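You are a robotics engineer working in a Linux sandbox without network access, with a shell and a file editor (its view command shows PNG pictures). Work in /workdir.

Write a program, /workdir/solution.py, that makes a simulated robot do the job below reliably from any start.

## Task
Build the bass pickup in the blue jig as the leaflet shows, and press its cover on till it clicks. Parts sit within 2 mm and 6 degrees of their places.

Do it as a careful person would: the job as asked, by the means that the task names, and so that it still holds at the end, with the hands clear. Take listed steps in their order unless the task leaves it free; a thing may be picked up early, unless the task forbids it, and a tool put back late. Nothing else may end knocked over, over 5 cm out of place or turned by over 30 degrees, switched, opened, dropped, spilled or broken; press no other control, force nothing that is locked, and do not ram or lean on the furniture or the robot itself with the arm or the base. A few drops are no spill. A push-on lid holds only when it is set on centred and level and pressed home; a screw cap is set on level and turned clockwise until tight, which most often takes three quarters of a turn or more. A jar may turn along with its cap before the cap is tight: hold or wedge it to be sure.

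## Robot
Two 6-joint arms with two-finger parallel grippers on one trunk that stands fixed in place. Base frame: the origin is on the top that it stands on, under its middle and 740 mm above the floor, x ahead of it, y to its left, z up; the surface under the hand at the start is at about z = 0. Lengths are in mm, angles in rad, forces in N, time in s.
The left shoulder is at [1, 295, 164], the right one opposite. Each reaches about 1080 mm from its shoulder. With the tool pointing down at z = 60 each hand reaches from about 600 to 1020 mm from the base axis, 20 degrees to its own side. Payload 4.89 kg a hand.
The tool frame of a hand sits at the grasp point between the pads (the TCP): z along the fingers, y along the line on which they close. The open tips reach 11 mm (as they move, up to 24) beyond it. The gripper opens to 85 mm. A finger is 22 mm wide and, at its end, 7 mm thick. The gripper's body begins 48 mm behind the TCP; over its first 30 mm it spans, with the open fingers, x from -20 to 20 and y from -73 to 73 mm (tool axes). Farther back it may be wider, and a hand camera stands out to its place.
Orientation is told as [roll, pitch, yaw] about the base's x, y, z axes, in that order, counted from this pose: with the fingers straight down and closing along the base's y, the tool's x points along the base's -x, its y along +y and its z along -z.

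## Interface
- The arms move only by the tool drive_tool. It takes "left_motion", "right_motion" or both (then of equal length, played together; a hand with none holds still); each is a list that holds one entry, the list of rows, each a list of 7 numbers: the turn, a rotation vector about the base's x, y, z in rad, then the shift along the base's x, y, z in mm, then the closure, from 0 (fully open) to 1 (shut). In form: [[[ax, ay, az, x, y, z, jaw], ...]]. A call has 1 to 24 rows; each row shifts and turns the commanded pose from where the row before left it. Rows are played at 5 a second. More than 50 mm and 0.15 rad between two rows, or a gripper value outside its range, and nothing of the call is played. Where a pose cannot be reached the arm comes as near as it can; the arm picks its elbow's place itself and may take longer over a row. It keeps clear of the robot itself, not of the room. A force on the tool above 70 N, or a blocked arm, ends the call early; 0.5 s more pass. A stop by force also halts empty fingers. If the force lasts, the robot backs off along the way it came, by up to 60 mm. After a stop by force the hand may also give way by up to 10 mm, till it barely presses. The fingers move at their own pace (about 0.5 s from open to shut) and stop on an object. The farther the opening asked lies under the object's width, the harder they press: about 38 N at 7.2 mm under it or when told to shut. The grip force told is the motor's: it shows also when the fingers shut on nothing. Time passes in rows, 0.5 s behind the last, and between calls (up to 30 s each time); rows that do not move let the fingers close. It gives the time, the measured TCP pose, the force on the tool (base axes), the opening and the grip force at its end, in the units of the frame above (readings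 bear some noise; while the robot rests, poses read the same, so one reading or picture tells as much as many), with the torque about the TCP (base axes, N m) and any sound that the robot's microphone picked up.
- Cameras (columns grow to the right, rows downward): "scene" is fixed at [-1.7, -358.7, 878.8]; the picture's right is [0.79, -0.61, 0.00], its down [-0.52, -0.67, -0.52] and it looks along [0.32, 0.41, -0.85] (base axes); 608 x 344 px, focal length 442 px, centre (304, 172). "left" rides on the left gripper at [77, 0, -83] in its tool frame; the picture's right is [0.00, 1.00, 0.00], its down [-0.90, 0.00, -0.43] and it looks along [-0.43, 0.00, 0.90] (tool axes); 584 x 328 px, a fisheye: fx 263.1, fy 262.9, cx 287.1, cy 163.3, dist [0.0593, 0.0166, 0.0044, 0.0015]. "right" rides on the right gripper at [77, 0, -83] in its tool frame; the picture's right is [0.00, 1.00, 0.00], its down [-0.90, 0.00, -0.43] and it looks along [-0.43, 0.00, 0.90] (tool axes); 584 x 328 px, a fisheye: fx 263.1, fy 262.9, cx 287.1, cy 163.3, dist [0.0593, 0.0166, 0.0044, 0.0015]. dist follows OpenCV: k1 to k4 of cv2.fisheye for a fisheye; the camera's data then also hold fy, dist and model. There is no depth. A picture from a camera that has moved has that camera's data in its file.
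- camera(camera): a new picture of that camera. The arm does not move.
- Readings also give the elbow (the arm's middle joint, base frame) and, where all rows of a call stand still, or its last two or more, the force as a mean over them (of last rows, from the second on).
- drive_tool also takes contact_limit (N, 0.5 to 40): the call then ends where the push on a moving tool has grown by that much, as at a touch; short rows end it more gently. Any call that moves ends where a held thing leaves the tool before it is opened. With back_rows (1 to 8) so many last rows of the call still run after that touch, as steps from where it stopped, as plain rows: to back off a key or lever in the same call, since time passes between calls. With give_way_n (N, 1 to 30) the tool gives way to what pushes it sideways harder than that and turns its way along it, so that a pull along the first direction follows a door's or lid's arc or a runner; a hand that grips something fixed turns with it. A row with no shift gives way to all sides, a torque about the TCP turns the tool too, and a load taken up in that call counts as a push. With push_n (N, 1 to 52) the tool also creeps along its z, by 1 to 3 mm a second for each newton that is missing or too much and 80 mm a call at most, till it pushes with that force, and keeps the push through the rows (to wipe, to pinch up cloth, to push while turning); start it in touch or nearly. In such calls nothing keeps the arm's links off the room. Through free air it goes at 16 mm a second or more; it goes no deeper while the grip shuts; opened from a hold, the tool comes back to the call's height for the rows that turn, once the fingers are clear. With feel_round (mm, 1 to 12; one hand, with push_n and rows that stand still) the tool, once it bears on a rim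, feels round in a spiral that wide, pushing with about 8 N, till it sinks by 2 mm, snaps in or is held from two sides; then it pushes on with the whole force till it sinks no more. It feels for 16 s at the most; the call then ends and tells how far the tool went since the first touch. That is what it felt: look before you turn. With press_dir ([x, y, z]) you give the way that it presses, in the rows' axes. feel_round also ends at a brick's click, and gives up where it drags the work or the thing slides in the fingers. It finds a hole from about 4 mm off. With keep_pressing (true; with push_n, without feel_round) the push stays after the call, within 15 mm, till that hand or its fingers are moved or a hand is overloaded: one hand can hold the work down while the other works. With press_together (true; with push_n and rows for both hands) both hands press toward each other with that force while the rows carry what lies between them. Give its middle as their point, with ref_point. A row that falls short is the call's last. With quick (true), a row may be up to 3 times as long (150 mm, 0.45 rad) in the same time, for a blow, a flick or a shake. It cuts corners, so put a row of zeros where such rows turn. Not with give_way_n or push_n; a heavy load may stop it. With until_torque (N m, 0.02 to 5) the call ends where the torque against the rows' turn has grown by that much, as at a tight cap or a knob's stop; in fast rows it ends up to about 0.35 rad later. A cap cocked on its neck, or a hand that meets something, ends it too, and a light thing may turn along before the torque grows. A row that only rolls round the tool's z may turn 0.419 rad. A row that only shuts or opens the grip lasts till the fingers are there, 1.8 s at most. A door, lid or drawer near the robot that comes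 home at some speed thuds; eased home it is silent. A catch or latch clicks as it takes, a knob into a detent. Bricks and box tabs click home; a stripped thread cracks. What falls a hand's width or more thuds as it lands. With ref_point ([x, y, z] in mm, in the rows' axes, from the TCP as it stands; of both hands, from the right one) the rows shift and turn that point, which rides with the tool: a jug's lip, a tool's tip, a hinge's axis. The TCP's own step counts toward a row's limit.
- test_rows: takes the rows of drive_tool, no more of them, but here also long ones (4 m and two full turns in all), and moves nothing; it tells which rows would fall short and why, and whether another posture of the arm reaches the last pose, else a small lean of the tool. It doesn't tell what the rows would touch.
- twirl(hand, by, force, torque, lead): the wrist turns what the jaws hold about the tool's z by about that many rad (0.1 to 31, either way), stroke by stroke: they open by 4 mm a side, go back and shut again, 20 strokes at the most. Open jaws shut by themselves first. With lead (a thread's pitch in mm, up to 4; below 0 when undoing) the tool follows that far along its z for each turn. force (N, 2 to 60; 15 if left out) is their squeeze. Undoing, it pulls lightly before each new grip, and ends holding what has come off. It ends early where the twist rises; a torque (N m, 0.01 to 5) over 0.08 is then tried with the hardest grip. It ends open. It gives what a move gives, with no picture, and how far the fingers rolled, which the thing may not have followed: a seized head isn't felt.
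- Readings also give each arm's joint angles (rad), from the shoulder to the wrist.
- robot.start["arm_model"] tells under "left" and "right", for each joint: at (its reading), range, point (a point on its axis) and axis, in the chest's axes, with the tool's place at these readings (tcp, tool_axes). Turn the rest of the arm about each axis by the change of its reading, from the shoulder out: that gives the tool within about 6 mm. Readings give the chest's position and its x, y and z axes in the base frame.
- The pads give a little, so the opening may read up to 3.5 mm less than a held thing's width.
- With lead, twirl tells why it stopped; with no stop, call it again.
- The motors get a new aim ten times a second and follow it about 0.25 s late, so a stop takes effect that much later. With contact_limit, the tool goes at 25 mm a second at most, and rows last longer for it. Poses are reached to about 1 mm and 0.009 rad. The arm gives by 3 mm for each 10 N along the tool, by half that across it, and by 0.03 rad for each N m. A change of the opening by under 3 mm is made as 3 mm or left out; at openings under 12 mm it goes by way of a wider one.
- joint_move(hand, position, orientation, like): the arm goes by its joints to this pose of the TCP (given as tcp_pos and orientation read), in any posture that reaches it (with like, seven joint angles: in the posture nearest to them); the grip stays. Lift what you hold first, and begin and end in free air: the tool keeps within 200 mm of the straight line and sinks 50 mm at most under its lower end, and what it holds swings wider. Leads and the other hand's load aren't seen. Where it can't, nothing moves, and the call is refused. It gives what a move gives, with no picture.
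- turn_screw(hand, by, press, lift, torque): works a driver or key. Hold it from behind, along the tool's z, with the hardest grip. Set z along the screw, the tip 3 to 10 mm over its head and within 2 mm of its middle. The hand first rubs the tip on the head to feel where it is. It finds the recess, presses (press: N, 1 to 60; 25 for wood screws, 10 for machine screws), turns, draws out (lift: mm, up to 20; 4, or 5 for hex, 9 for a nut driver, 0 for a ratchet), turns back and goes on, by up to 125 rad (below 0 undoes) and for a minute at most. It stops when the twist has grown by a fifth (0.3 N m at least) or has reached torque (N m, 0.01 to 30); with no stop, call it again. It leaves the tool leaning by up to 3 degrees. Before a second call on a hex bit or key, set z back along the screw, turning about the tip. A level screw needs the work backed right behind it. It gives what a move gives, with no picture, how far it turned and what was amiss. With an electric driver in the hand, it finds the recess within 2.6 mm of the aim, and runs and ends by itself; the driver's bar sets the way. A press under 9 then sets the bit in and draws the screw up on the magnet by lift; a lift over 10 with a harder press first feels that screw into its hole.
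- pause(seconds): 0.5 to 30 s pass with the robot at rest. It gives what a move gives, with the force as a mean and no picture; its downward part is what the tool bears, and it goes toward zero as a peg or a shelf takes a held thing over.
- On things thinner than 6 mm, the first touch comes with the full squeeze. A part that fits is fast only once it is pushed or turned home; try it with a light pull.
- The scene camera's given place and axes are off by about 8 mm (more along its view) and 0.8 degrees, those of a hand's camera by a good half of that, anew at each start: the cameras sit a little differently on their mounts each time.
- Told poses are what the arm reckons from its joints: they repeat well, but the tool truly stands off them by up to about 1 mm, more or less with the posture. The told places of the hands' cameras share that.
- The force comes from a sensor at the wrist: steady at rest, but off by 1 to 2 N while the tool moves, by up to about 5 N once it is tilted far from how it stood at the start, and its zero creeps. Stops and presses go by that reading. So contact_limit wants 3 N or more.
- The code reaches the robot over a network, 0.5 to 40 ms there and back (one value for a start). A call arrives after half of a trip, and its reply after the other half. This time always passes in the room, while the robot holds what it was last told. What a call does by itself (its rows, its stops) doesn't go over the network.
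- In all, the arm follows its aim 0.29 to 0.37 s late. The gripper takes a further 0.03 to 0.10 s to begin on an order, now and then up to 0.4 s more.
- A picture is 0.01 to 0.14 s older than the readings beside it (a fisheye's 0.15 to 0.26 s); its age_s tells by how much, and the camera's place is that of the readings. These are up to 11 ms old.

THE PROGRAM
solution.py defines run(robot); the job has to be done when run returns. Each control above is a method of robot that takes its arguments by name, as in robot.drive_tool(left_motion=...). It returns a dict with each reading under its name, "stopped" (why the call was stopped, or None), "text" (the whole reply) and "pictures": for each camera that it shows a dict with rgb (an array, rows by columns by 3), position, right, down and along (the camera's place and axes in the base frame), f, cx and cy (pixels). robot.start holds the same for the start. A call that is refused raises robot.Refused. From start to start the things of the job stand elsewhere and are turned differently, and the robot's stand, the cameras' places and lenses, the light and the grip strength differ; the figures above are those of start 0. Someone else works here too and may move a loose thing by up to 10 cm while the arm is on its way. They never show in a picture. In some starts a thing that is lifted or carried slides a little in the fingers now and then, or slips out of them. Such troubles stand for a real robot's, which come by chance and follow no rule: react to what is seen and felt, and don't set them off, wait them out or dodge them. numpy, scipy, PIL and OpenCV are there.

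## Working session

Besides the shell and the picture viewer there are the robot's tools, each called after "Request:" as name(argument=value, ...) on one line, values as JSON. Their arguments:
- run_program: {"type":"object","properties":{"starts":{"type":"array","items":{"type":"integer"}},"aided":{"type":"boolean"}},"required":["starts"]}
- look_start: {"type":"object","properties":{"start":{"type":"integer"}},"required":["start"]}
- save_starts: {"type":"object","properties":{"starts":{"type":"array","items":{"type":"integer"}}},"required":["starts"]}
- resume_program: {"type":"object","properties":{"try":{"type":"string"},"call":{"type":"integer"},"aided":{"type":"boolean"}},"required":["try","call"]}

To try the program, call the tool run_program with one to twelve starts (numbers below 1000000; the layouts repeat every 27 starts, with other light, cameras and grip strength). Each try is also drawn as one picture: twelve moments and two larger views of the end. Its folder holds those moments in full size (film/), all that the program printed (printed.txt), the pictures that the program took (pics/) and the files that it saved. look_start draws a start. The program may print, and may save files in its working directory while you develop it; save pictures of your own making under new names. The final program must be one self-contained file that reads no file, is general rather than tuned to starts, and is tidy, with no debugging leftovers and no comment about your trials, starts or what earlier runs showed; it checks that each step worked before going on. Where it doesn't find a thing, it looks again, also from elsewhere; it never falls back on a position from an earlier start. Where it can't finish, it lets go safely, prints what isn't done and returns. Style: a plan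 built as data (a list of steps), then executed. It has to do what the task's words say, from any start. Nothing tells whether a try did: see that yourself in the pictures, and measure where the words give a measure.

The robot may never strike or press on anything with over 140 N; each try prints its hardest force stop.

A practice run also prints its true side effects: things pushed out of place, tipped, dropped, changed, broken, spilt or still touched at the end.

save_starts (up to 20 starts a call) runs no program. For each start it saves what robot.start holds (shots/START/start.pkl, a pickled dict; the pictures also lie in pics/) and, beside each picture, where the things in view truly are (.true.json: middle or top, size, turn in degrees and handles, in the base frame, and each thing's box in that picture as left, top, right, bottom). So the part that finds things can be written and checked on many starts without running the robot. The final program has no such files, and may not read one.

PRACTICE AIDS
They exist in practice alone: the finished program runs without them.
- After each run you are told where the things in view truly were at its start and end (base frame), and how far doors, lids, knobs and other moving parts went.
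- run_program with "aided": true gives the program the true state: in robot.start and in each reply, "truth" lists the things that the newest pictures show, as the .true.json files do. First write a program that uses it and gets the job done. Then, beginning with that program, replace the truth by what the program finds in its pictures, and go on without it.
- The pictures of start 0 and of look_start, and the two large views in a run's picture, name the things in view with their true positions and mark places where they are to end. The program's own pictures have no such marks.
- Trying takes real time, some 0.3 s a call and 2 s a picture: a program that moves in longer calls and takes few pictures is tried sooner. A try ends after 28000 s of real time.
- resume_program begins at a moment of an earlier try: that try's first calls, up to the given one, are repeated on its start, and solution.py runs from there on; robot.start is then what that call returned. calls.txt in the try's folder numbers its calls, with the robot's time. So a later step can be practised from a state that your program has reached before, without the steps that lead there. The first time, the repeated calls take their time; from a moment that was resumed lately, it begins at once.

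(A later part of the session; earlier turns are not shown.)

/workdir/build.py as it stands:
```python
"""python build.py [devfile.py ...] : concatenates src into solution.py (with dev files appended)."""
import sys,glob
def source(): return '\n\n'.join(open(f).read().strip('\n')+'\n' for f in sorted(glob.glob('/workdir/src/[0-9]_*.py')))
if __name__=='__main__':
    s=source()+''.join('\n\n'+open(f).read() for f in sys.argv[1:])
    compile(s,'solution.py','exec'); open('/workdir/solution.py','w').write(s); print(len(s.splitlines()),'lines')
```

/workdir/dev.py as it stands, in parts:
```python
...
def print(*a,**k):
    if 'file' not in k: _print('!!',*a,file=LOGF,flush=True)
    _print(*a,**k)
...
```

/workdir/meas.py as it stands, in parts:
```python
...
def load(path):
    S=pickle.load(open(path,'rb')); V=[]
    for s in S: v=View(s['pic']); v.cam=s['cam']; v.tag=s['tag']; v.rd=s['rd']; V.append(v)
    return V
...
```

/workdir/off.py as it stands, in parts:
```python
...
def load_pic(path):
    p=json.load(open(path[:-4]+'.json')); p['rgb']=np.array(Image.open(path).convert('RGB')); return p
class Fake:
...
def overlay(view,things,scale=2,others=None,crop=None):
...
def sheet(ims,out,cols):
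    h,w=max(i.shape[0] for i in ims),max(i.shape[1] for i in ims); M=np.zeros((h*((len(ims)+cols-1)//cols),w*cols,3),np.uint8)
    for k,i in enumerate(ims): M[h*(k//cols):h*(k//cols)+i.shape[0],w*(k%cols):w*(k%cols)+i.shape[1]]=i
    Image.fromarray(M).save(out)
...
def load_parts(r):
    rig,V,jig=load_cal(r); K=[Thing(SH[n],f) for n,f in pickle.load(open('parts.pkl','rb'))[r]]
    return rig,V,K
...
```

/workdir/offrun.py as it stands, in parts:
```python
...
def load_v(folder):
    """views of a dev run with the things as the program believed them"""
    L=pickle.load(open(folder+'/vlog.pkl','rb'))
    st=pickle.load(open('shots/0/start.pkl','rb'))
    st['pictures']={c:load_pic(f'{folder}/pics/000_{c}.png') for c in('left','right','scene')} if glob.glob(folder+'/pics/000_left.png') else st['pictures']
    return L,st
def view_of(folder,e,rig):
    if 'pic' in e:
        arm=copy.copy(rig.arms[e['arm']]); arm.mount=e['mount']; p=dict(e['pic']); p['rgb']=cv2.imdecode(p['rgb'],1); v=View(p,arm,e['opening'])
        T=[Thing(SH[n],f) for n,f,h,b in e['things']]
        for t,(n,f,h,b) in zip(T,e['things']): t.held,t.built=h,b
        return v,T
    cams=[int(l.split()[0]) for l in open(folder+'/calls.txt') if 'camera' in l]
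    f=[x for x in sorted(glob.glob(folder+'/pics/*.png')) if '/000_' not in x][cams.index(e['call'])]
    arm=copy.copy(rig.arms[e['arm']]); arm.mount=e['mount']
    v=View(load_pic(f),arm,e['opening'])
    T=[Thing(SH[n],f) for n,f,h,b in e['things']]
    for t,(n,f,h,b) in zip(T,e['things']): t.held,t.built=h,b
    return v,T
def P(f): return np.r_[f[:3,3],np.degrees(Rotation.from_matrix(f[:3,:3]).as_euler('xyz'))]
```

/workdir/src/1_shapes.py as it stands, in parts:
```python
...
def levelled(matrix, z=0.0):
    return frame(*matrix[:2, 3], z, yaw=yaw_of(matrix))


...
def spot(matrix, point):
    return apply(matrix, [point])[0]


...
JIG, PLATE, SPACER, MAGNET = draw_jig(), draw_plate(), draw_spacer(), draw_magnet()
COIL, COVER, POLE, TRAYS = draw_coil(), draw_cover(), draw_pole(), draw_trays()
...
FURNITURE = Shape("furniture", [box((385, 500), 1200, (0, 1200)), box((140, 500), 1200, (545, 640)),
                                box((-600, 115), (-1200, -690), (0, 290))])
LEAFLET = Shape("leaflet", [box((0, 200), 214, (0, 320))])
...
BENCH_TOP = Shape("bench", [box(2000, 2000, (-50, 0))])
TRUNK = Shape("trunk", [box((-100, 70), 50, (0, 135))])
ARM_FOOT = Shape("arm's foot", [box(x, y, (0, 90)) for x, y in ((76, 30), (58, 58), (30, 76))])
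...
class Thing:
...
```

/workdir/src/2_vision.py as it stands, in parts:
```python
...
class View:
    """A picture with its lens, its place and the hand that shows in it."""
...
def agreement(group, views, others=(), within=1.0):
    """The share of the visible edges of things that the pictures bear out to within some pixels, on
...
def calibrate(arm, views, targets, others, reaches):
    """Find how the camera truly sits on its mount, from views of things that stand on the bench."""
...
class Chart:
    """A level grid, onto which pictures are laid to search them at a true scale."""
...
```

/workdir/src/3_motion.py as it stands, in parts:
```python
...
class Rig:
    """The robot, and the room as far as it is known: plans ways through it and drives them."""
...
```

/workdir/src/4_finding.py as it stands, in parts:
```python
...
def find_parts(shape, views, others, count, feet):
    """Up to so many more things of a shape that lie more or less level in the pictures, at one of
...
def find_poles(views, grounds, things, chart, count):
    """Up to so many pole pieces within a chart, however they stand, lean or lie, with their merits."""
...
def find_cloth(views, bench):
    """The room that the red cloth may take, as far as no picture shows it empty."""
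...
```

Request:
run_program(starts=[56,57,58,62,64,65,68,72,74,75,77,78])

```text
start 56: the simulator could not run this start; take another

start 57: the program ran to its end; ended at 41 s after 26 calls; force stops 0; side effects: none; picture: runs/016_start57/film.png
truly, at the start (base frame, mm): blue pickup jig middle [359.0, 138.0, 17.0], turned 177.0 degrees; brass baseplate middle [460.0, 290.0, 25.0], turned -90.0 degrees; white spacer frame middle [347.0, 290.0, 18.0], turned -90.0 degrees; grey magnet bar middle [265.0, 290.0, 18.0], turned -90.0 degrees; copper-wound coil middle [353.0, -120.0, 15.0], turned -90.0 degrees; white spacer frame middle [391.0, 290.0, 18.0], turned -90.0 degrees; grey magnet bar middle [307.0, 290.0, 18.0], turned -90.0 degrees; copper-wound coil middle [405.0, -120.0, 15.0], turned -90.0 degrees; steel pole piece middle [432.0, -22.0, 10.0], turned -64.0 degrees; steel pole piece middle [373.0, -24.0, 10.0], turned -129.0 degrees; steel pole piece middle [230.0, -156.0, 18.0], turned 83.0 degrees; steel pole piece middle [219.0, -130.0, 10.0], turned 3.0 degrees; steel pole piece middle [275.0, -219.0, 10.0], turned 97.0 degrees; steel pole piece middle [281.0, -23.0, 10.0], turned -56.0 degrees; steel pole piece middle [327.0, -30.0, 9.0], turned -105.0 degrees; steel pole piece middle [233.0, -195.0, 18.0], turned -71.0 degrees
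truly, at the end (base frame, mm): blue pickup jig middle [359.0, 138.0, 17.0], turned 177.0 degrees; brass baseplate middle [460.0, 290.0, 25.0], turned -90.0 degrees; white spacer frame middle [347.0, 290.0, 18.0], turned -90.0 degrees; grey magnet bar middle [265.0, 290.0, 18.0], turned -90.0 degrees; copper-wound coil middle [353.0, -120.0, 15.0], turned -90.0 degrees; white spacer frame middle [391.0, 290.0, 18.0], turned -90.0 degrees; grey magnet bar middle [307.0, 290.0, 18.0], turned -90.0 degrees; copper-wound coil middle [405.0, -120.0, 15.0], turned -90.0 degrees; steel pole piece middle [432.0, -22.0, 10.0], turned -64.0 degrees; steel pole piece middle [373.0, -24.0, 10.0], turned -129.0 degrees; steel pole piece middle [230.0, -156.0, 18.0], turned 83.0 degrees; steel pole piece middle [219.0, -130.0, 10.0], turned 3.0 degrees; steel pole piece middle [275.0, -219.0, 10.0], turned 97.0 degrees; steel pole piece middle [281.0, -23.0, 10.0], turned -56.0 degrees; steel pole piece middle [327.0, -30.0, 9.0], turned -105.0 degrees; steel pole piece middle [233.0, -195.0, 18.0], turned -71.0 degrees
Stopped: the right camera could not be calibrated
Not done: baseplate, far spacer, near spacer, far magnet, near magnet, far coil, near coil, far pole piece 1, far pole piece 2, far pole piece 3, far pole piece 4, far pole piece 5, near pole piece 1, near pole piece 2, near pole piece 3, near pole piece 4, near pole piece 5, cover

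start 58: the program ran to its end; ended at 1459 s after 932 calls; force stops 0; side effects: none; picture: runs/016_start58/film.png
truly, at the start (base frame, mm): blue pickup jig middle [326.0, -35.0, 17.0], turned -165.0 degrees; brass baseplate middle [460.0, 140.0, 25.0], turned -90.0 degrees; white spacer frame middle [347.0, 140.0, 18.0], turned -90.0 degrees; grey magnet bar middle [265.0, 140.0, 18.0], turned -90.0 degrees; copper-wound coil middle [353.0, -270.0, 15.0], turned -90.0 degrees; white spacer frame middle [391.0, 140.0, 18.0], turned -90.0 degrees; grey magnet bar middle [307.0, 140.0, 18.0], turned -90.0 degrees; copper-wound coil middle [405.0, -270.0, 15.0], turned -90.0 degrees; steel pole piece middle [388.0, -369.0, 10.0], turned -90.0 degrees; steel pole piece middle [293.0, -171.0, 10.0], turned 36.0 degrees; steel pole piece middle [201.0, -347.0, 10.0], turned -125.0 degrees; steel pole piece middle [173.0, -412.0, 10.0], turned 136.0 degrees; steel pole piece middle [330.0, -399.0, 10.0], turned 41.0 degrees; steel pole piece middle [262.0, -169.0, 5.0], turned 180.0 degrees; steel pole piece middle [354.0, -354.0, 18.0], turned -69.0 degrees; steel pole piece middle [295.0, -412.0, 10.0], turned 153.0 degrees
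truly, at the end (base frame, mm): blue pickup jig middle [326.0, -35.0, 17.0], turned -165.0 degrees; brass baseplate middle [326.0, -35.0, 38.0], turned -165.0 degrees; white spacer frame middle [330.0, -47.0, 34.0], turned -165.0 degrees; grey magnet bar middle [323.0, -23.0, 34.0], turned -165.0 degrees; copper-wound coil middle [330.0, -47.0, 43.0], turned -165.0 degrees; white spacer frame middle [323.0, -23.0, 34.0], turned -165.0 degrees; grey magnet bar middle [330.0, -47.0, 34.0], turned -165.0 degrees; copper-wound coil middle [323.0, -23.0, 43.0], turned 14.0 degrees; steel pole piece middle [312.0, -52.0, 46.0], turned -75.0 degrees; steel pole piece middle [365.0, -38.0, 46.0], turned 26.0 degrees; steel pole piece middle [330.0, -47.0, 46.0], turned -131.0 degrees; steel pole piece middle [323.0, -22.0, 46.0], turned 130.0 degrees; steel pole piece middle [295.0, -56.0, 46.0], turned 29.0 degrees; steel pole piece middle [306.0, -27.0, 46.0], turned 71.0 degrees; steel pole piece middle [347.0, -42.0, 46.0], turned -78.0 degrees; steel pole piece middle [358.0, -13.0, 46.0], turned 143.0 degrees
near coil: the coil slipped out of the fingers
far pole piece 1: the pole piece slipped out of the fingers
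near pole piece 4: the pole piece slipped out of the fingers
cover: the jig is nowhere to be seen
cover: the jig is nowhere to be seen
cover: the jig is nowhere to be seen
The pickup is built and its cover is on.

start 62: the program ran to its end; ended at 51 s after 36 calls; force stops 0; side effects: none; picture: runs/016_start62/film.png
truly, at the start (base frame, mm): blue pickup jig middle [303.0, -104.0, 17.0], turned 107.0 degrees; brass baseplate middle [460.0, 90.0, 25.0], turned -90.0 degrees; white spacer frame middle [347.0, 90.0, 18.0], turned -90.0 degrees; grey magnet bar middle [265.0, 90.0, 18.0], turned -90.0 degrees; copper-wound coil middle [353.0, -320.0, 15.0], turned -90.0 degrees; white spacer frame middle [391.0, 90.0, 18.0], turned -90.0 degrees; grey magnet bar middle [307.0, 90.0, 18.0], turned -90.0 degrees; copper-wound coil middle [405.0, -320.0, 15.0], turned -90.0 degrees; steel pole piece middle [472.0, -221.0, 10.0], turned -125.0 degrees; steel pole piece middle [338.0, -224.0, 5.0], turned -1.0 degrees; steel pole piece middle [207.0, -357.0, 10.0], turned -38.0 degrees; steel pole piece middle [202.0, -318.0, 10.0], turned 144.0 degrees; steel pole piece middle [313.0, -463.0, 10.0], turned 164.0 degrees; steel pole piece middle [300.0, -256.0, 18.0], turned -180.0 degrees; steel pole piece middle [241.0, -221.0, 10.0], turned 3.0 degrees; steel pole piece middle [253.0, -428.0, 10.0], turned 24.0 degrees
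truly, at the end (base frame, mm): blue pickup jig middle [303.0, -104.0, 17.0], turned 107.0 degrees; brass baseplate middle [460.0, 90.0, 25.0], turned -90.0 degrees; white spacer frame middle [347.0, 90.0, 18.0], turned -90.0 degrees; grey magnet bar middle [265.0, 90.0, 18.0], turned -90.0 degrees; copper-wound coil middle [353.0, -320.0, 15.0], turned -90.0 degrees; white spacer frame middle [391.0, 90.0, 18.0], turned -90.0 degrees; grey magnet bar middle [307.0, 90.0, 18.0], turned -90.0 degrees; copper-wound coil middle [405.0, -320.0, 15.0], turned -90.0 degrees; steel pole piece middle [472.0, -221.0, 10.0], turned -125.0 degrees; steel pole piece middle [338.0, -224.0, 5.0], turned -1.0 degrees; steel pole piece middle [207.0, -357.0, 10.0], turned -38.0 degrees; steel pole piece middle [202.0, -318.0, 10.0], turned 144.0 degrees; steel pole piece middle [313.0, -463.0, 10.0], turned 164.0 degrees; steel pole piece middle [300.0, -256.0, 18.0], turned -180.0 degrees; steel pole piece middle [241.0, -221.0, 10.0], turned 3.0 degrees; steel pole piece middle [253.0, -428.0, 10.0], turned 24.0 degrees
Stopped: the right camera could not be calibrated
Not done: baseplate, far spacer, near spacer, far magnet, near magnet, far coil, near coil, far pole piece 1, far pole piece 2, far pole piece 3, far pole piece 4, far pole piece 5, near pole piece 1, near pole piece 2, near pole piece 3, near pole piece 4, near pole piece 5, cover

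start 64: the program ran to its end; ended at 375 s after 261 calls; force stops 0; side effects: none; picture: runs/016_start64/film.png
truly, at the start (base frame, mm): blue pickup jig middle [250.0, 140.0, 17.0], turned 126.0 degrees; brass baseplate middle [410.0, 340.0, 25.0], turned -90.0 degrees; white spacer frame middle [297.0, 340.0, 18.0], turned -90.0 degrees; grey magnet bar middle [215.0, 340.0, 18.0], turned -90.0 degrees; copper-wound coil middle [303.0, -70.0, 15.0], turned -90.0 degrees; white spacer frame middle [341.0, 340.0, 18.0], turned -90.0 degrees; grey magnet bar middle [257.0, 340.0, 18.0], turned -90.0 degrees; copper-wound coil middle [353.0, -39.0, 15.0], turned -96.0 degrees; steel pole piece middle [181.0, 6.0, 18.0], turned 81.0 degrees; steel pole piece middle [272.0, -9.0, 18.0], turned 159.0 degrees; steel pole piece middle [272.0, -62.0, 18.0], turned -23.0 degrees; steel pole piece middle [283.0, -219.0, 10.0], turned 138.0 degrees; steel pole piece middle [238.0, -211.0, 10.0], turned 53.0 degrees; steel pole piece middle [369.0, -146.0, 18.0], turned 78.0 degrees; steel pole piece middle [185.0, -18.0, 18.0], turned -30.0 degrees; steel pole piece middle [144.0, -183.0, 10.0], turned -2.0 degrees
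truly, at the end (base frame, mm): blue pickup jig middle [250.0, 140.0, 17.0], turned 126.0 degrees; brass baseplate middle [250.0, 141.0, 38.0], turned -54.0 degrees; white spacer frame middle [239.0, 133.0, 34.0], turned -54.0 degrees; grey magnet bar middle [240.0, 133.0, 34.0], turned -54.0 degrees; copper-wound coil middle [303.0, -70.0, 15.0], turned -90.0 degrees; white spacer frame middle [260.0, 148.0, 34.0], turned -54.0 degrees; grey magnet bar middle [268.0, 340.0, 14.0], turned -90.0 degrees; copper-wound coil middle [353.0, -39.0, 15.0], turned -96.0 degrees; steel pole piece middle [181.0, 6.0, 18.0], turned 81.0 degrees; steel pole piece middle [272.0, -9.0, 18.0], turned 159.0 degrees; steel pole piece middle [272.0, -62.0, 18.0], turned -23.0 degrees; steel pole piece middle [283.0, -219.0, 10.0], turned 138.0 degrees; steel pole piece middle [238.0, -211.0, 10.0], turned 53.0 degrees; steel pole piece middle [369.0, -146.0, 18.0], turned 78.0 degrees; steel pole piece middle [185.0, -18.0, 18.0], turned -30.0 degrees; steel pole piece middle [144.0, -183.0, 10.0], turned -2.0 degrees
near magnet: the fingers missed the magnet
Stopped: there is no magnet that a hand can take
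Not done: near magnet, far coil, near coil, far pole piece 1, far pole piece 2, far pole piece 3, far pole piece 4, far pole piece 5, near pole piece 1, near pole piece 2, near pole piece 3, near pole piece 4, near pole piece 5, cover

start 65: the program did not end by itself; ended at 82 s after 68 calls; force stops 0; side effects: none; picture: runs/016_start65/film.png
truly, at the start (base frame, mm): blue pickup jig middle [360.0, 85.0, 17.0], turned -90.0 degrees; brass baseplate middle [460.0, 290.0, 25.0], turned -90.0 degrees; white spacer frame middle [347.0, 290.0, 18.0], turned -90.0 degrees; grey magnet bar middle [265.0, 290.0, 18.0], turned -90.0 degrees; copper-wound coil middle [366.0, -87.0, 15.0], turned -89.0 degrees; white spacer frame middle [391.0, 290.0, 18.0], turned -90.0 degrees; grey magnet bar middle [307.0, 290.0, 18.0], turned -90.0 degrees; copper-wound coil middle [405.0, -120.0, 15.0], turned -90.0 degrees; steel pole piece middle [310.0, -28.0, 10.0], turned -92.0 degrees; steel pole piece middle [397.0, -39.0, 18.0], turned 2.0 degrees; steel pole piece middle [322.0, -202.0, 18.0], turned 177.0 degrees; steel pole piece middle [270.0, -234.0, 10.0], turned -24.0 degrees; steel pole piece middle [221.0, -167.0, 10.0], turned -83.0 degrees; steel pole piece middle [414.0, -203.0, 18.0], turned -92.0 degrees; steel pole piece middle [300.0, -88.0, 18.0], turned -180.0 degrees; steel pole piece middle [222.0, -145.0, 5.0], turned -24.0 degrees
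truly, at the end (base frame, mm): blue pickup jig middle [360.0, 85.0, 17.0], turned -90.0 degrees; brass baseplate middle [460.0, 290.0, 25.0], turned -90.0 degrees; white spacer frame middle [347.0, 290.0, 18.0], turned -90.0 degrees; grey magnet bar middle [265.0, 290.0, 18.0], turned -90.0 degrees; copper-wound coil middle [366.0, -87.0, 15.0], turned -89.0 degrees; white spacer frame middle [391.0, 290.0, 18.0], turned -90.0 degrees; grey magnet bar middle [307.0, 290.0, 18.0], turned -90.0 degrees; copper-wound coil middle [405.0, -120.0, 15.0], turned -90.0 degrees; steel pole piece middle [310.0, -28.0, 10.0], turned -92.0 degrees; steel pole piece middle [397.0, -39.0, 18.0], turned 2.0 degrees; steel pole piece middle [322.0, -202.0, 18.0], turned 177.0 degrees; steel pole piece middle [270.0, -234.0, 10.0], turned -24.0 degrees; steel pole piece middle [221.0, -167.0, 10.0], turned -83.0 degrees; steel pole piece middle [414.0, -203.0, 18.0], turned -92.0 degrees; steel pole piece middle [300.0, -88.0, 18.0], turned -180.0 degrees; steel pole piece middle [222.0, -145.0, 5.0], turned -24.0 degrees

start 68: the program ran to its end; ended at 1079 s after 632 calls; force stops 0; side effects: none; picture: runs/016_start68/film.png
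truly, at the start (base frame, mm): blue pickup jig middle [269.0, 170.0, 17.0], turned -10.0 degrees; brass baseplate middle [403.0, 350.0, 25.0], turned -89.0 degrees; white spacer frame middle [290.0, 347.0, 18.0], turned -89.0 degrees; grey magnet bar middle [208.0, 345.0, 18.0], turned -89.0 degrees; copper-wound coil middle [317.0, -22.0, 15.0], turned -90.0 degrees; white spacer frame middle [334.0, 348.0, 18.0], turned -89.0 degrees; grey magnet bar middle [250.0, 346.0, 18.0], turned -89.0 degrees; copper-wound coil middle [359.0, -61.0, 15.0], turned -89.0 degrees; steel pole piece middle [318.0, -114.0, 18.0], turned -19.0 degrees; steel pole piece middle [302.0, -162.0, 10.0], turned 28.0 degrees; steel pole piece middle [153.0, -63.0, 10.0], turned 106.0 degrees; steel pole piece middle [166.0, -126.0, 10.0], turned -134.0 degrees; steel pole piece middle [213.0, -96.0, 18.0], turned 55.0 degrees; steel pole piece middle [167.0, 16.0, 10.0], turned -139.0 degrees; steel pole piece middle [374.0, -171.0, 5.0], turned -3.0 degrees; steel pole piece middle [254.0, -64.0, 18.0], turned -179.0 degrees
truly, at the end (base frame, mm): blue pickup jig middle [269.0, 170.0, 17.0], turned -10.0 degrees; brass baseplate middle [270.0, 170.0, 38.0], turned -10.0 degrees; white spacer frame middle [272.0, 183.0, 34.0], turned -10.0 degrees; grey magnet bar middle [268.0, 158.0, 34.0], turned -10.0 degrees; copper-wound coil middle [272.0, 182.0, 43.0], turned -10.0 degrees; white spacer frame middle [268.0, 158.0, 34.0], turned -10.0 degrees; grey magnet bar middle [272.0, 183.0, 34.0], turned -10.0 degrees; copper-wound coil middle [267.0, 158.0, 43.0], turned -10.0 degrees; steel pole piece middle [290.0, 179.0, 46.0], turned -28.0 degrees; steel pole piece middle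 [250.0, 161.0, 46.0], turned 19.0 degrees; steel pole piece middle [272.0, 182.0, 46.0], turned 95.0 degrees; steel pole piece middle [232.0, 164.0, 46.0], turned -142.0 degrees; steel pole piece middle [285.0, 154.0, 46.0], turned 136.0 degrees; steel pole piece middle [237.0, 189.0, 46.0], turned -150.0 degrees; steel pole piece middle [303.0, 152.0, 46.0], turned 140.0 degrees; steel pole piece middle [254.0, 185.0, 46.0], turned 172.0 degrees
near pole piece 4: the pole piece is no longer where it was
The pickup is built and its cover is on.

start 72: the simulator could not run this start; take another

start 74: the program ran to its end; ended at 1269 s after 738 calls; force stops 0; side effects: none; picture: runs/016_start74/film.png
truly, at the start (base frame, mm): blue pickup jig middle [307.0, 85.0, 17.0], turned 47.0 degrees; brass baseplate middle [505.0, 378.0, 17.0], turned 140.0 degrees; white spacer frame middle [347.0, 290.0, 18.0], turned -90.0 degrees; grey magnet bar middle [265.0, 290.0, 18.0], turned -90.0 degrees; copper-wound coil middle [353.0, -120.0, 15.0], turned -90.0 degrees; white spacer frame middle [391.0, 290.0, 18.0], turned -90.0 degrees; grey magnet bar middle [307.0, 290.0, 18.0], turned -90.0 degrees; copper-wound coil middle [405.0, -120.0, 15.0], turned -90.0 degrees; steel pole piece middle [330.0, -45.0, 18.0], turned 165.0 degrees; steel pole piece middle [260.0, -88.0, 18.0], turned -180.0 degrees; steel pole piece middle [123.0, -225.0, 10.0], turned -72.0 degrees; steel pole piece middle [195.0, -225.0, 10.0], turned -12.0 degrees; steel pole piece middle [198.0, -184.0, 10.0], turned 12.0 degrees; steel pole piece middle [425.0, -25.0, 10.0], turned 83.0 degrees; steel pole piece middle [384.0, -213.0, 10.0], turned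 -8.0 degrees; steel pole piece middle [240.0, -256.0, 10.0], turned -4.0 degrees
truly, at the end (base frame, mm): blue pickup jig middle [307.0, 85.0, 17.0], turned 47.0 degrees; brass baseplate middle [307.0, 86.0, 38.0], turned 47.0 degrees; white spacer frame middle [298.0, 95.0, 34.0], turned -133.0 degrees; grey magnet bar middle [317.0, 78.0, 34.0], turned -133.0 degrees; copper-wound coil middle [298.0, 95.0, 43.0], turned -133.0 degrees; white spacer frame middle [317.0, 77.0, 34.0], turned 47.0 degrees; grey magnet bar middle [299.0, 96.0, 34.0], turned -133.0 degrees; copper-wound coil middle [316.0, 77.0, 43.0], turned -133.0 degrees; steel pole piece middle [273.0, 69.0, 46.0], turned 168.0 degrees; steel pole piece middle [341.0, 104.0, 46.0], turned -72.0 degrees; steel pole piece middle [323.0, 122.0, 46.0], turned 13.0 degrees; steel pole piece middle [298.0, 95.0, 46.0], turned 84.0 degrees; steel pole piece middle [310.0, 108.0, 46.0], turned 111.0 degrees; black pickup cover middle [307.0, 86.0, 42.0], turned -133.0 degrees
baseplate: the fingers missed the baseplate
baseplate: the fingers missed the baseplate
baseplate: the fingers missed the baseplate
baseplate: the fingers missed the baseplate
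baseplate: the fingers missed the baseplate
baseplate: the fingers missed the baseplate
baseplate: the fingers missed the baseplate
baseplate: the baseplate slipped out of the fingers
near spacer: the spacer is no longer where it was
The pickup is built and its cover is on.

start 75: the program ran to its end; ended at 1026 s after 608 calls; force stops 0; side effects: none; picture: runs/016_start75/film.png
truly, at the start (base frame, mm): blue pickup jig middle [319.0, 92.0, 17.0], turned 125.0 degrees; brass baseplate middle [460.0, 290.0, 25.0], turned -90.0 degrees; white spacer frame middle [347.0, 290.0, 18.0], turned -90.0 degrees; grey magnet bar middle [265.0, 290.0, 18.0], turned -90.0 degrees; copper-wound coil middle [353.0, -120.0, 15.0], turned -90.0 degrees; white spacer frame middle [391.0, 290.0, 18.0], turned -90.0 degrees; grey magnet bar middle [307.0, 290.0, 18.0], turned -90.0 degrees; copper-wound coil middle [405.0, -120.0, 15.0], turned -90.0 degrees; steel pole piece middle [346.0, -43.0, 18.0], turned 110.0 degrees; steel pole piece middle [281.0, -16.0, 5.0], turned -177.0 degrees; steel pole piece middle [207.0, -127.0, 10.0], turned 95.0 degrees; steel pole piece middle [288.0, -214.0, 10.0], turned 126.0 degrees; steel pole piece middle [229.0, -263.0, 10.0], turned -174.0 degrees; steel pole piece middle [311.0, -30.0, 10.0], turned 95.0 degrees; steel pole piece middle [451.0, -200.0, 18.0], turned -163.0 degrees; steel pole piece middle [316.0, -243.0, 10.0], turned 88.0 degrees
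truly, at the end (base frame, mm): blue pickup jig middle [319.0, 92.0, 17.0], turned 125.0 degrees; brass baseplate middle [319.0, 93.0, 38.0], turned -55.0 degrees; white spacer frame middle [309.0, 85.0, 34.0], turned -55.0 degrees; grey magnet bar middle [330.0, 100.0, 34.0], turned -55.0 degrees; copper-wound coil middle [309.0, 86.0, 43.0], turned -55.0 degrees; white spacer frame middle [330.0, 100.0, 34.0], turned -55.0 degrees; grey magnet bar middle [309.0, 86.0, 34.0], turned -55.0 degrees; copper-wound coil middle [330.0, 100.0, 43.0], turned -55.0 degrees; steel pole piece middle [329.0, 56.0, 46.0], turned 99.0 degrees; steel pole piece middle [309.0, 130.0, 46.0], turned -89.0 degrees; steel pole piece middle [319.0, 72.0, 46.0], turned 88.0 degrees; steel pole piece middle [309.0, 86.0, 46.0], turned 161.0 degrees; steel pole piece middle [330.0, 100.0, 46.0], turned -115.0 degrees; steel pole piece middle [320.0, 115.0, 46.0], turned 114.0 degrees; steel pole piece middle [288.0, 115.0, 46.0], turned -130.0 degrees; steel pole piece middle [350.0, 71.0, 46.0], turned 78.0 degrees
The pickup is built and its cover is on.

start 77: the program ran to its end; ended at 884 s after 584 calls; force stops 0; side effects: none; picture: runs/016_start77/film.png
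truly, at the start (base frame, mm): blue pickup jig middle [298.0, 140.0, 17.0], turned 67.0 degrees; brass baseplate middle [410.0, 340.0, 25.0], turned -90.0 degrees; white spacer frame middle [297.0, 340.0, 18.0], turned -90.0 degrees; grey magnet bar middle [215.0, 340.0, 18.0], turned -90.0 degrees; copper-wound coil middle [303.0, -70.0, 15.0], turned -90.0 degrees; white spacer frame middle [341.0, 340.0, 18.0], turned -90.0 degrees; grey magnet bar middle [257.0, 340.0, 18.0], turned -90.0 degrees; copper-wound coil middle [355.0, -70.0, 15.0], turned -90.0 degrees; steel pole piece middle [340.0, -163.0, 10.0], turned 33.0 degrees; steel pole piece middle [417.0, 28.0, 10.0], turned 150.0 degrees; steel pole piece middle [153.0, -198.0, 10.0], turned -13.0 degrees; steel pole piece middle [158.0, -81.0, 10.0], turned 85.0 degrees; steel pole piece middle [198.0, -199.0, 10.0], turned -132.0 degrees; steel pole piece middle [312.0, -170.0, 10.0], turned -176.0 degrees; steel pole piece middle [184.0, -30.0, 18.0], turned 41.0 degrees; steel pole piece middle [283.0, -162.0, 9.0], turned 109.0 degrees
truly, at the end (base frame, mm): blue pickup jig middle [298.0, 140.0, 17.0], turned 67.0 degrees; brass baseplate middle [298.0, 140.0, 38.0], turned -113.0 degrees; white spacer frame middle [286.0, 145.0, 34.0], turned -113.0 degrees; grey magnet bar middle [310.0, 135.0, 34.0], turned -113.0 degrees; copper-wound coil middle [286.0, 145.0, 43.0], turned -113.0 degrees; white spacer frame middle [310.0, 135.0, 34.0], turned -113.0 degrees; grey magnet bar middle [286.0, 145.0, 34.0], turned -112.0 degrees; copper-wound coil middle [310.0, 135.0, 43.0], turned -113.0 degrees; steel pole piece middle [293.0, 162.0, 46.0], turned 11.0 degrees; steel pole piece middle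 [279.0, 128.0, 46.0], turned 149.0 degrees; steel pole piece middle [310.0, 135.0, 46.0], turned -154.0 degrees; steel pole piece middle [300.0, 178.0, 46.0], turned 161.0 degrees; steel pole piece middle [272.0, 112.0, 46.0], turned 40.0 degrees; steel pole piece middle [324.0, 169.0, 46.0], turned 79.0 degrees; steel pole piece middle [303.0, 119.0, 46.0], turned 155.0 degrees; black pickup cover middle [298.0, 140.0, 42.0], turned -113.0 degrees
near pole piece 3: the pole piece is no longer where it was
The pickup is built and its cover is on.

start 78: the program ran to its end; ended at 1326 s after 827 calls; force stops 0; side effects: none; picture: runs/016_start78/film.png
truly, at the start (base frame, mm): blue pickup jig middle [278.0, 138.0, 17.0], turned 73.0 degrees; brass baseplate middle [466.0, 394.0, 18.0], turned 178.0 degrees; white spacer frame middle [297.0, 340.0, 18.0], turned -90.0 degrees; grey magnet bar middle [215.0, 340.0, 18.0], turned -90.0 degrees; copper-wound coil middle [303.0, -70.0, 15.0], turned -90.0 degrees; white spacer frame middle [341.0, 340.0, 18.0], turned -90.0 degrees; grey magnet bar middle [257.0, 340.0, 18.0], turned -90.0 degrees; copper-wound coil middle [355.0, -70.0, 15.0], turned -90.0 degrees; steel pole piece middle [173.0, 3.0, 10.0], turned -39.0 degrees; steel pole piece middle [294.0, -168.0, 10.0], turned 171.0 degrees; steel pole piece middle [209.0, -196.0, 10.0], turned 175.0 degrees; steel pole piece middle [150.0, -63.0, 10.0], turned 160.0 degrees; steel pole piece middle [44.0, -209.0, 10.0], turned -19.0 degrees; steel pole piece middle [186.0, -39.0, 18.0], turned -62.0 degrees; steel pole piece middle [313.0, 19.0, 10.0], turned 30.0 degrees; steel pole piece middle [272.0, -198.0, 10.0],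 turned 127.0 degrees
truly, at the end (base frame, mm): blue pickup jig middle [278.0, 138.0, 17.0], turned 73.0 degrees; brass baseplate middle [278.0, 138.0, 38.0], turned -107.0 degrees; white spacer frame middle [267.0, 142.0, 34.0], turned 73.0 degrees; copper-wound coil middle [266.0, 142.0, 43.0], turned -107.0 degrees; white spacer frame middle [291.0, 134.0, 34.0], turned -107.0 degrees; grey magnet bar middle [267.0, 142.0, 34.0], turned -107.0 degrees; copper-wound coil middle [291.0, 134.0, 43.0], turned -107.0 degrees; steel pole piece middle [256.0, 107.0, 46.0], turned -121.0 degrees; steel pole piece middle [266.0, 142.0, 46.0], turned 166.0 degrees; steel pole piece middle [261.0, 125.0, 46.0], turned -56.0 degrees; steel pole piece middle [296.0, 152.0, 46.0], turned 39.0 degrees; black pickup cover middle [390.0, 105.0, 11.0], turned -90.0 degrees
cover: the jig has been moved out of reach
cover: the jig has been moved out of reach
cover: the jig has been moved out of reach
cover: the jig has been moved out of reach
cover: the jig has been moved out of reach
cover: the jig has been moved out of reach
cover: the jig has been moved out of reach
cover: the jig has been moved out of reach
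cover: the jig has been moved out of reach
Stopped: the cover could not be fitted
Not done: cover
```

```bash
cd /workdir; python summ.py runs/016 2>&1 | cut -c1-700; ls runs/016_start65; tail -5 runs/016_start65/log.txt | cut -c1-200; cat runs/016_start65/printed.txt; tail -3 runs/016_start65/calls.txt
```

```text
016_start56 last step 3    #219 r n4 d [-0.7 -0.   8. ] co=6 ->  | 
      [far magnet: the fingers missed the magnet] 3search(m0) 3slide[0.5  0.67] 3x 3x 3x 3x 3x
016_start57 last step None END calls 26 cpu 3 | 
      [Stopped: the right camera could not be calibrated] 
      [Not done: baseplate, far spacer, near spacer, far magnet, near magnet, far coil, near coil, far pole piece 1, far pole piece 2, far pole piece 3, far pole piece 4, far pole piece 5, near pole piece 1, near pole piece 2, near pole piece 3, near pole piece 4, near pole piece 5, cover]
016_start58 last step 17 END calls 932 cpu 260 | 
      [near coil: the coil slipped out of the fingers] 6search(m0) 
      [far pole piece 1: the pole piece slipped out of the fingers] 7search(m0) 8INJ 8feel 9sd 9feel 10feel 11look? 12g-1.02 12look? 13sd 13g2.21 13INJ 13feel 14sd 14feel 15sd 15sd 15sd 15sd 
      [near pole piece 4: the pole piece slipped out of the fingers] 15search(m0) 15sd 15sd 15feel 16sd 
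      [cover: the jig is nowhere to be seen] 17sd 
      [cover: the jig is nowhere to be seen] 17sd 
      [cover: the jig is nowhere to be seen] 17sd 17:snap 
      [The pickup is built and its cover is on.]
016_start62 last step None END calls 36 cpu 4 | 
      [Stopped: the right camera could not be calibrated] 
      [Not done: baseplate, far spacer, near spacer, far magnet, near magnet, far coil, near coil, far pole piece 1, far pole piece 2, far pole piece 3, far pole piece 4, far pole piece 5, near pole piece 1, near pole piece 2, near pole piece 3, near pole piece 4, near pole piece 5, cover]
016_start64 last step 4 END calls 261 cpu 206 | 
      [near magnet: the fingers missed the magnet] 4search(m0) 
      [Stopped: there is no magnet that a hand can take] 
      [Not done: near magnet, far coil, near coil, far pole piece 1, far pole piece 2, far pole piece 3, far pole piece 4, far pole piece 5, near pole piece 1, near pole piece 2, near pole piece 3, near pole piece 4, near pole piece 5, cover]
016_start65 last step None    #67 r n3 d [-2.25  7.58 -1.24]  -> [4 | 
016_start68 last step 17 END calls 632 cpu 202 | 3slide[0.55 0.57] 8INJ 11feel 12feel 13INJ 13feel 14look? 
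      [near pole piece 4: the pole piece is no longer where it was] 15search(m0) 15feel 15look? 16sd 16sd 17x 17x 17x 17x 17:snap 
      [The pickup is built and its cover is on.]
016_start72 last step 0    #214 r n1 d [0. 0. 0.]  -> [219.1  46 | 0L 0slide[0.36 0.93] 
      [baseplate: the jig has been moved out of reach] 0sd 
      [baseplate: the baseplate slipped out of the fingers] 0search(m0) 
      [baseplate: the baseplate slipped out of the fingers] 0search(m0) 
      [baseplate: the baseplate slipped out of the fingers]
016_start74 last step 17 END calls 738 cpu 201 | 0L 
      [baseplate: the fingers missed the baseplate] 0search(m0) 0L 
      [baseplate: the fingers missed the baseplate] 0search(m0) 0L 
      [baseplate: the fingers missed the baseplate] 0search(m0) 0L 
      [baseplate: the fingers missed the baseplate] 0search(m0) 0L 
      [baseplate: the fingers missed the baseplate] 0search(m0) 0L 
      [baseplate: the fingers missed the baseplate] 0search(m0) 0L 
      [baseplate: the fingers missed the baseplate] 0search(m0) 0L 
      [baseplate: the baseplate slipped out of the fingers] 0search(m0) 
      [near spacer: the spacer is no longer where it was] 2search(m0) 7feel 8INJ 8feel 9feel 10feel 11look? 12g-1.25 12feel 13g-1.34 13INJ 14feel 16sd 16feel 17:snap 
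      [The pickup is built and its cover is on.]
016_start75 last step 17 END calls 608 cpu 196 | 3slide[0.73 0.75] 8INJ 8feel 10look? 13g-1.71 13INJ 13feel 13look? 15sd 16sd 16sd 17:snap 
      [The pickup is built and its cover is on.]
016_start77 last step 17 END calls 584 cpu 213 | 8INJ 8feel 12g1.72 13g1.1 13INJ 13feel 
      [near pole piece 3: the pole piece is no longer where it was] 14search(m0) 14look? 15g1.2 16sd 16g1.49 17:snap 
      [The pickup is built and its cover is on.]
016_start78 last step 17 END calls 827 cpu 203 | 0L 0slide[0.76 0.99] 8INJ 8feel 13INJ 13feel 14look? 15sd 15g1.09 16feel 16look? 
      [cover: the jig has been moved out of reach] 17sd 
      [cover: the jig has been moved out of reach] 17sd 
      [cover: the jig has been moved out of reach] 17sd 
      [cover: the jig has been moved out of reach] 17sd 
      [cover: the jig has been moved out of reach] 17sd 
      [cover: the jig has been moved out of reach] 17sd 
      [cover: the jig has been moved out of reach] 17sd 
      [cover: the jig has been moved out of reach] 17sd 
      [cover: the jig has been moved out of reach] 
      [Stopped: the cover could not be fitted] 
      [Not done: cover] 17sd
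calls.txt
film
film.png
log.txt
pics
printed.txt
solution.py
   #57 r n6 d [160.1   20.09  20.14]  -> [ 409.4 -110.9  137.4] [   0  251 1567] F [-0.7 -0.5 -0.3] w 85.1  
   #60 r n15 d [  4.17 -83.76   6.74]  -> [ 413.7 -194.1  144.3] [-3 99 -2] F [-0.2 -0.3  0.2] w 85.1  
   #63 r n5 d [48.73 89.79 -6.94]  -> [ 462.  -103.7  137.2] [0 0 0] F [ 0.3 -0.6  0.3] w 85.1  
   #66 r n24 d [-54.02 181.88 -29.87]  -> [406.4  77.8 108.2] [   3 -286 3014] F [-0.1 -0.6  0. ] w 85.1  
   #67 r n3 d [-2.25  7.58 -1.24]  -> [404.1  85.2 107.4] [   -2  -298 -3141] F [-0.5 -0.2  0. ] w 85.1  
66 81.1 s drive_tool
67 82.3 s drive_tool
68 82.3 s camera
```

```bash
cd /workdir && free -m; nproc; cat /sys/fs/cgroup/memory.max 2>/dev/null; cat > t30.py <<'E'
from off import *
import resource
r='runs/008_start41'
rig,V,K=load_parts(r); S=[v for v in V if v.tag=='right']; K=K+[rig.leaflet]+rig.body
print('before',resource.getrusage(0).ru_maxrss/1024)
find_cloth(S,rig.bench); print('cloth',resource.getrusage(0).ru_maxrss/1024)
find_parts(COIL,S,[],2,[8,0,15]); print('parts',resource.getrusage(0).ru_maxrss/1024)
ch=Chart(spot(rig.bench.frame,(-50,-230,0))[:2],(240,190),2)
F=find_poles(S,[rig.bench],K,ch,10); print('poles',resource.getrusage(0).ru_maxrss/1024)
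E
python t30.py; for s in 57 62; do cat runs/016_start$s/log.txt | cut -c1-170 | head -30; done
```

```text
               total        used        free      shared  buff/cache   available
Mem:            3984         350        3005          13         857        3634
Swap:              0           0           0
2
before 132.94921875
cloth 250.0078125
parts 250.0078125
poles 589.45703125
   #1 l n14 d [-234.   170.5  249.5]  -> [315.  285.6 499.5] [0 0 0] F [ 0.  -0.1 -0.1] w 85.0  
   #2 r n9 d [-87.3 -34.  190.1]  -> [ 314.7 -285.3  499.7] [ 0 -2  2] F [ 0.   0.  -0.3] w 85.0  
   #3 r n7 d [   0.      0.   -284.91]  -> [ 314.8 -284.5  214.9] [0 3 2] F [ 0.2 -0.4  0.3] w 85.0  
   #5 r n10 d [ 93.71 364.81 -15.22]  -> [408.8  80.3 199.6] [  2 250   2] F [ 0.3  0.1 -0.2] w 85.0  
   #8 r n5 d [-25.83  61.28 -74.5 ]  -> [382.7 140.9 126. ] [-2  0  2] F [ 0.  -0.4  0.2] w 85.0  
   #11 r n13 d [ 16.37 -57.88 -26.73]  -> [399.5  83.   99.6] [  -4  503 -901] F [-0.8  0.3  0.1] w 85.0  
   #14 r n13 d [-59.9   17.95   2.99]  -> [340.5 100.8 102.1] [    3   101 -1904] F [ 0.3 -0.4  0.1] w 85.0  
   #17 r n24 d [-24.24   3.44   2.09]  -> [315.9 102.7 104.9] [   3  273 1216] F [ 0.7  0.  -0.2] w 85.0  
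   #18 r n21 d [-19.19   2.72   1.65]  -> [296.7 104.9 106.7] [    0   402 -2601] F [-0.4 -1.1  0.4] w 85.0  
   #21 r n23 d [102.85  92.85  -7.31]  -> [400.3 197.2 100.7] [ -4 497 897] F [ 0.5  0.2 -0.3] w 85.0  
   #24 r n13 d [-60.1  -17.1    2.66]  -> [339.6 179.5 102.7] [   0  103 1902] F [0.4 0.1 0.3] w 85.0  
!! Stopped: the right camera could not be calibrated
!! Not done: baseplate, far spacer, near spacer, far magnet, near magnet, far coil, near coil, far pole piece 1, far pole piece 2, far pole piece 3, far pole piece 4, far
   #26 r n24 d [ -24.5  -465.89  357.1 ]  -> [339.7 179.7 193.1] [  -2  103 1901] F [ 0.7 -0.3  0.1] w 85.0  ['right hand out of reach, approached as far as the arm can: 
END calls 26 cpu 3
   #1 l n12 d [-72.9 301.  156.4]  -> [314.8 285.3 499.8] [ 0 -4 -2] F [-0.1 -0.1 -0.3] w 85.1  
   #2 r n18 d [ 18.7 485.9 232.5]  -> [ 314.3 -284.5  499.6] [ 0 -3  0] F [-0.7  0.   0.5] w 85.1  
   #3 r n7 d [   0.      0.   -284.88]  -> [ 314.9 -284.4  215.7] [0 2 0] F [-0.6  0.2  0.4] w 85.1  
   #5 r n7 d [108.46 169.57 -12.4 ]  -> [ 423.7 -115.7  202.5] [  4 251   3] F [ 0.   0.3 -0.4] w 85.1  
   #8 r n4 d [-50.13   0.18 -49.91]  -> [ 373.5 -114.5  152.9] [  4 251   3] F [ 0.8  0.2 -0.6] w 85.1  
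   #11 r n5 d [99.94 -0.18 -0.03]  -> [ 473.2 -115.6  152.3] [ -3 248   0] F [ 0.  -0.3  0.1] w 85.1  
   #14 r n5 d [-49.95 120.15  30.15]  -> [423.   5. 183.] [ -3 248   0] F [ 0.8 -0.4 -0.1] w 85.1  
   #17 r n6 d [ -85.06 -108.81  -54.76]  -> [ 338.  -103.6  128.3] [-4  3  2] F [0.3 0.2 0.2] w 85.1  
   #20 r n13 d [ 17.67 -58.48 -26.42]  -> [ 355.7 -162.3  101.7] [   0  498 -904] F [ 0.3  0.7 -1.3] w 85.1  
   #23 r n12 d [-59.87  18.98   3.23]  -> [ 295.8 -143.1  105.4] [    3   101 -1901] F [-0.4  0.3  0.3] w 85.1  
   #26 r n24 d [-33.04  36.08   2.41]  -> [ 261.6 -107.2  107. ] [  -4  297 1210] F [-0.5 -0.4 -0.2] w 85.1  
   #27 r n15 d [-17.89  19.54   1.31]  -> [244.4 -87.5 108.4] [   0  398 2899] F [-1.   0.  -0.1] w 85.1  
   #30 r n17 d [111.17  42.17  -6.94]  -> [355.  -45.4 101.1] [  0 503 900] F [-0.1 -1.1 -0.5] w 85.1  
   #33 r n13 d [-59.58 -18.78   3.41]  -> [295.6 -64.4 104.3] [   0   98 1903] F [ 0.4 -0.2  0. ] w 85.1  
!! Stopped: the right camera could not be calibrated
!! Not done: baseplate, far spacer, near spacer, far magnet, near magnet, far coil, near coil, far pole piece 1, far pole piece 2, far pole piece 3, far pole piece 4, far
   #35 r n24 d [  19.16 -220.64  354.53]  -> [ 315.  -285.6  458.4] [-5 -4 -2] F [-0.3  0.4 -0.7] w 85.1  
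   #36 r n1 d [ 0.    0.   40.71]  -> [ 315.4 -284.5  498.9] [-2  0  0] F [-0.1  0.3 -0.2] w 85.1  
END calls 36 cpu 4
```

```bash
cd /workdir && cat > rep.py <<'E'
"""replay helpers"""
from offrun import *
import os,warnings
warnings.filterwarnings('ignore')
SHAPES={s.name:s for s in (JIG,PLATE,SPACER,MAGNET,COIL,COVER,POLE,TRAYS,FURNITURE,LEAFLET,BENCH_TOP,TRUNK,ARM_FOOT)}
class Run:
    def __init__(s,d):
        s.d=d if '/' in d else 'runs/'+d
        s.cams=[int(l.split()[0]) for l in open(s.d+'/calls.txt') if 'camera' in l]
        s.fs=[x for x in sorted(glob.glob(s.d+'/pics/*.png'),key=lambda f:int(f.split('/')[-1].split('_')[0])) if '/000_' not in x]
        s.rig=Rig(Fake(pickle.load(open('shots/0/start.pkl','rb'))))
        s.L=pickle.load(open(s.d+'/vlog.pkl','rb')) if os.path.exists(s.d+'/vlog.pkl') else []
        for e in s.L: s.rig.arms[e['arm']].mount=e['mount']
    def state(s,k):
        class U(pickle.Unpickler):
            def persistent_load(u,p): return None if p=='robot' else SHAPES[p[1:]] if p[0]=='S' else globals()[p[1:]]
        job=U(open(f'{s.d}/state{k:02d}.pkl','rb')).load()
        for v in job.views: v.rgb=cv2.imdecode(v.rgb,1).astype(np.float32)
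        for n,a in job.rig.arms.items():
            if a.calibrated: s.rig.arms[n].mount=a.mount
        return job
    def V(s,c,opening=85):
        f=s.fs[s.cams.index(c)]; return View(load_pic(f),s.rig.arms[f[:-4].split('_')[-1]],opening)
    def E(s,c):
        e=[e for e in s.L if e['call']==c][-1]; v,T=view_of(s.d,e,s.rig); return e,v,T
E
cat > t31.py <<'E'
from rep import *
ims=[]
for d,first,pos,yaw in (('016_start57',1,(359,138),177),('016_start62',4,(303,-104),107)):
    R=Run(d); print(R.cams,len(R.fs)); arm=R.rig.arms['right']
    vs=[R.V(c) for c in R.cams]
    for v in vs[:first]:
        F=find_parts(JIG,[v],[],1,[0.0]); print([(P(t.frame),agreement([t],[v])) for t in F])
    jig=Thing(JIG,levelled(F[0].frame)); views=vs[first:]
    calibrate(arm,views,[jig],[],(16,12,10,8,6,5,4,3,2.5,2,1.5,1.25))
    print(P(jig.frame),P(arm.mount),agreement([jig],views),[round(agreement([jig],[v]),2) for v in views])
    ims+=[overlay(v,[jig],1) for v in [vs[0]]+views[:5]]
sheet(ims,'v/a.png',3)
E
python t31.py
```

```text
[6, 9, 12, 15, 19, 22, 25] 7
[(array([353.15, 141.38,  -1.77,  -0.33,  -0.21, 176.35]), np.float64(0.7638508344738228))]
[354.02 140.37   0.01  -0.     0.   175.86] [-0.81 -0.23 -2.56 -0.65 -0.14  0.44] 0.4571378064493175 [np.float64(0.84), np.float64(0.31), np.float64(0.24), np.float64(0.17), np.float64(0.28), np.float64(0.22)]
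[6, 9, 12, 15, 18, 21, 24, 28, 31, 34] 10
[]
[]
[]
[(array([ 309.5 , -103.78,   -0.62,   -0.1 ,   -0.21,  106.38]), np.float64(0.6133294851376266))]
[ 305.92 -103.9     0.01    0.     -0.    105.1 ] [ 1.6   1.24 -3.74  0.34 -0.4   1.48] 0.31307644914354466 [np.float64(0.32), np.float64(0.15), np.float64(0.14), np.float64(0.41), np.float64(0.41), np.float64(0.35)]
```

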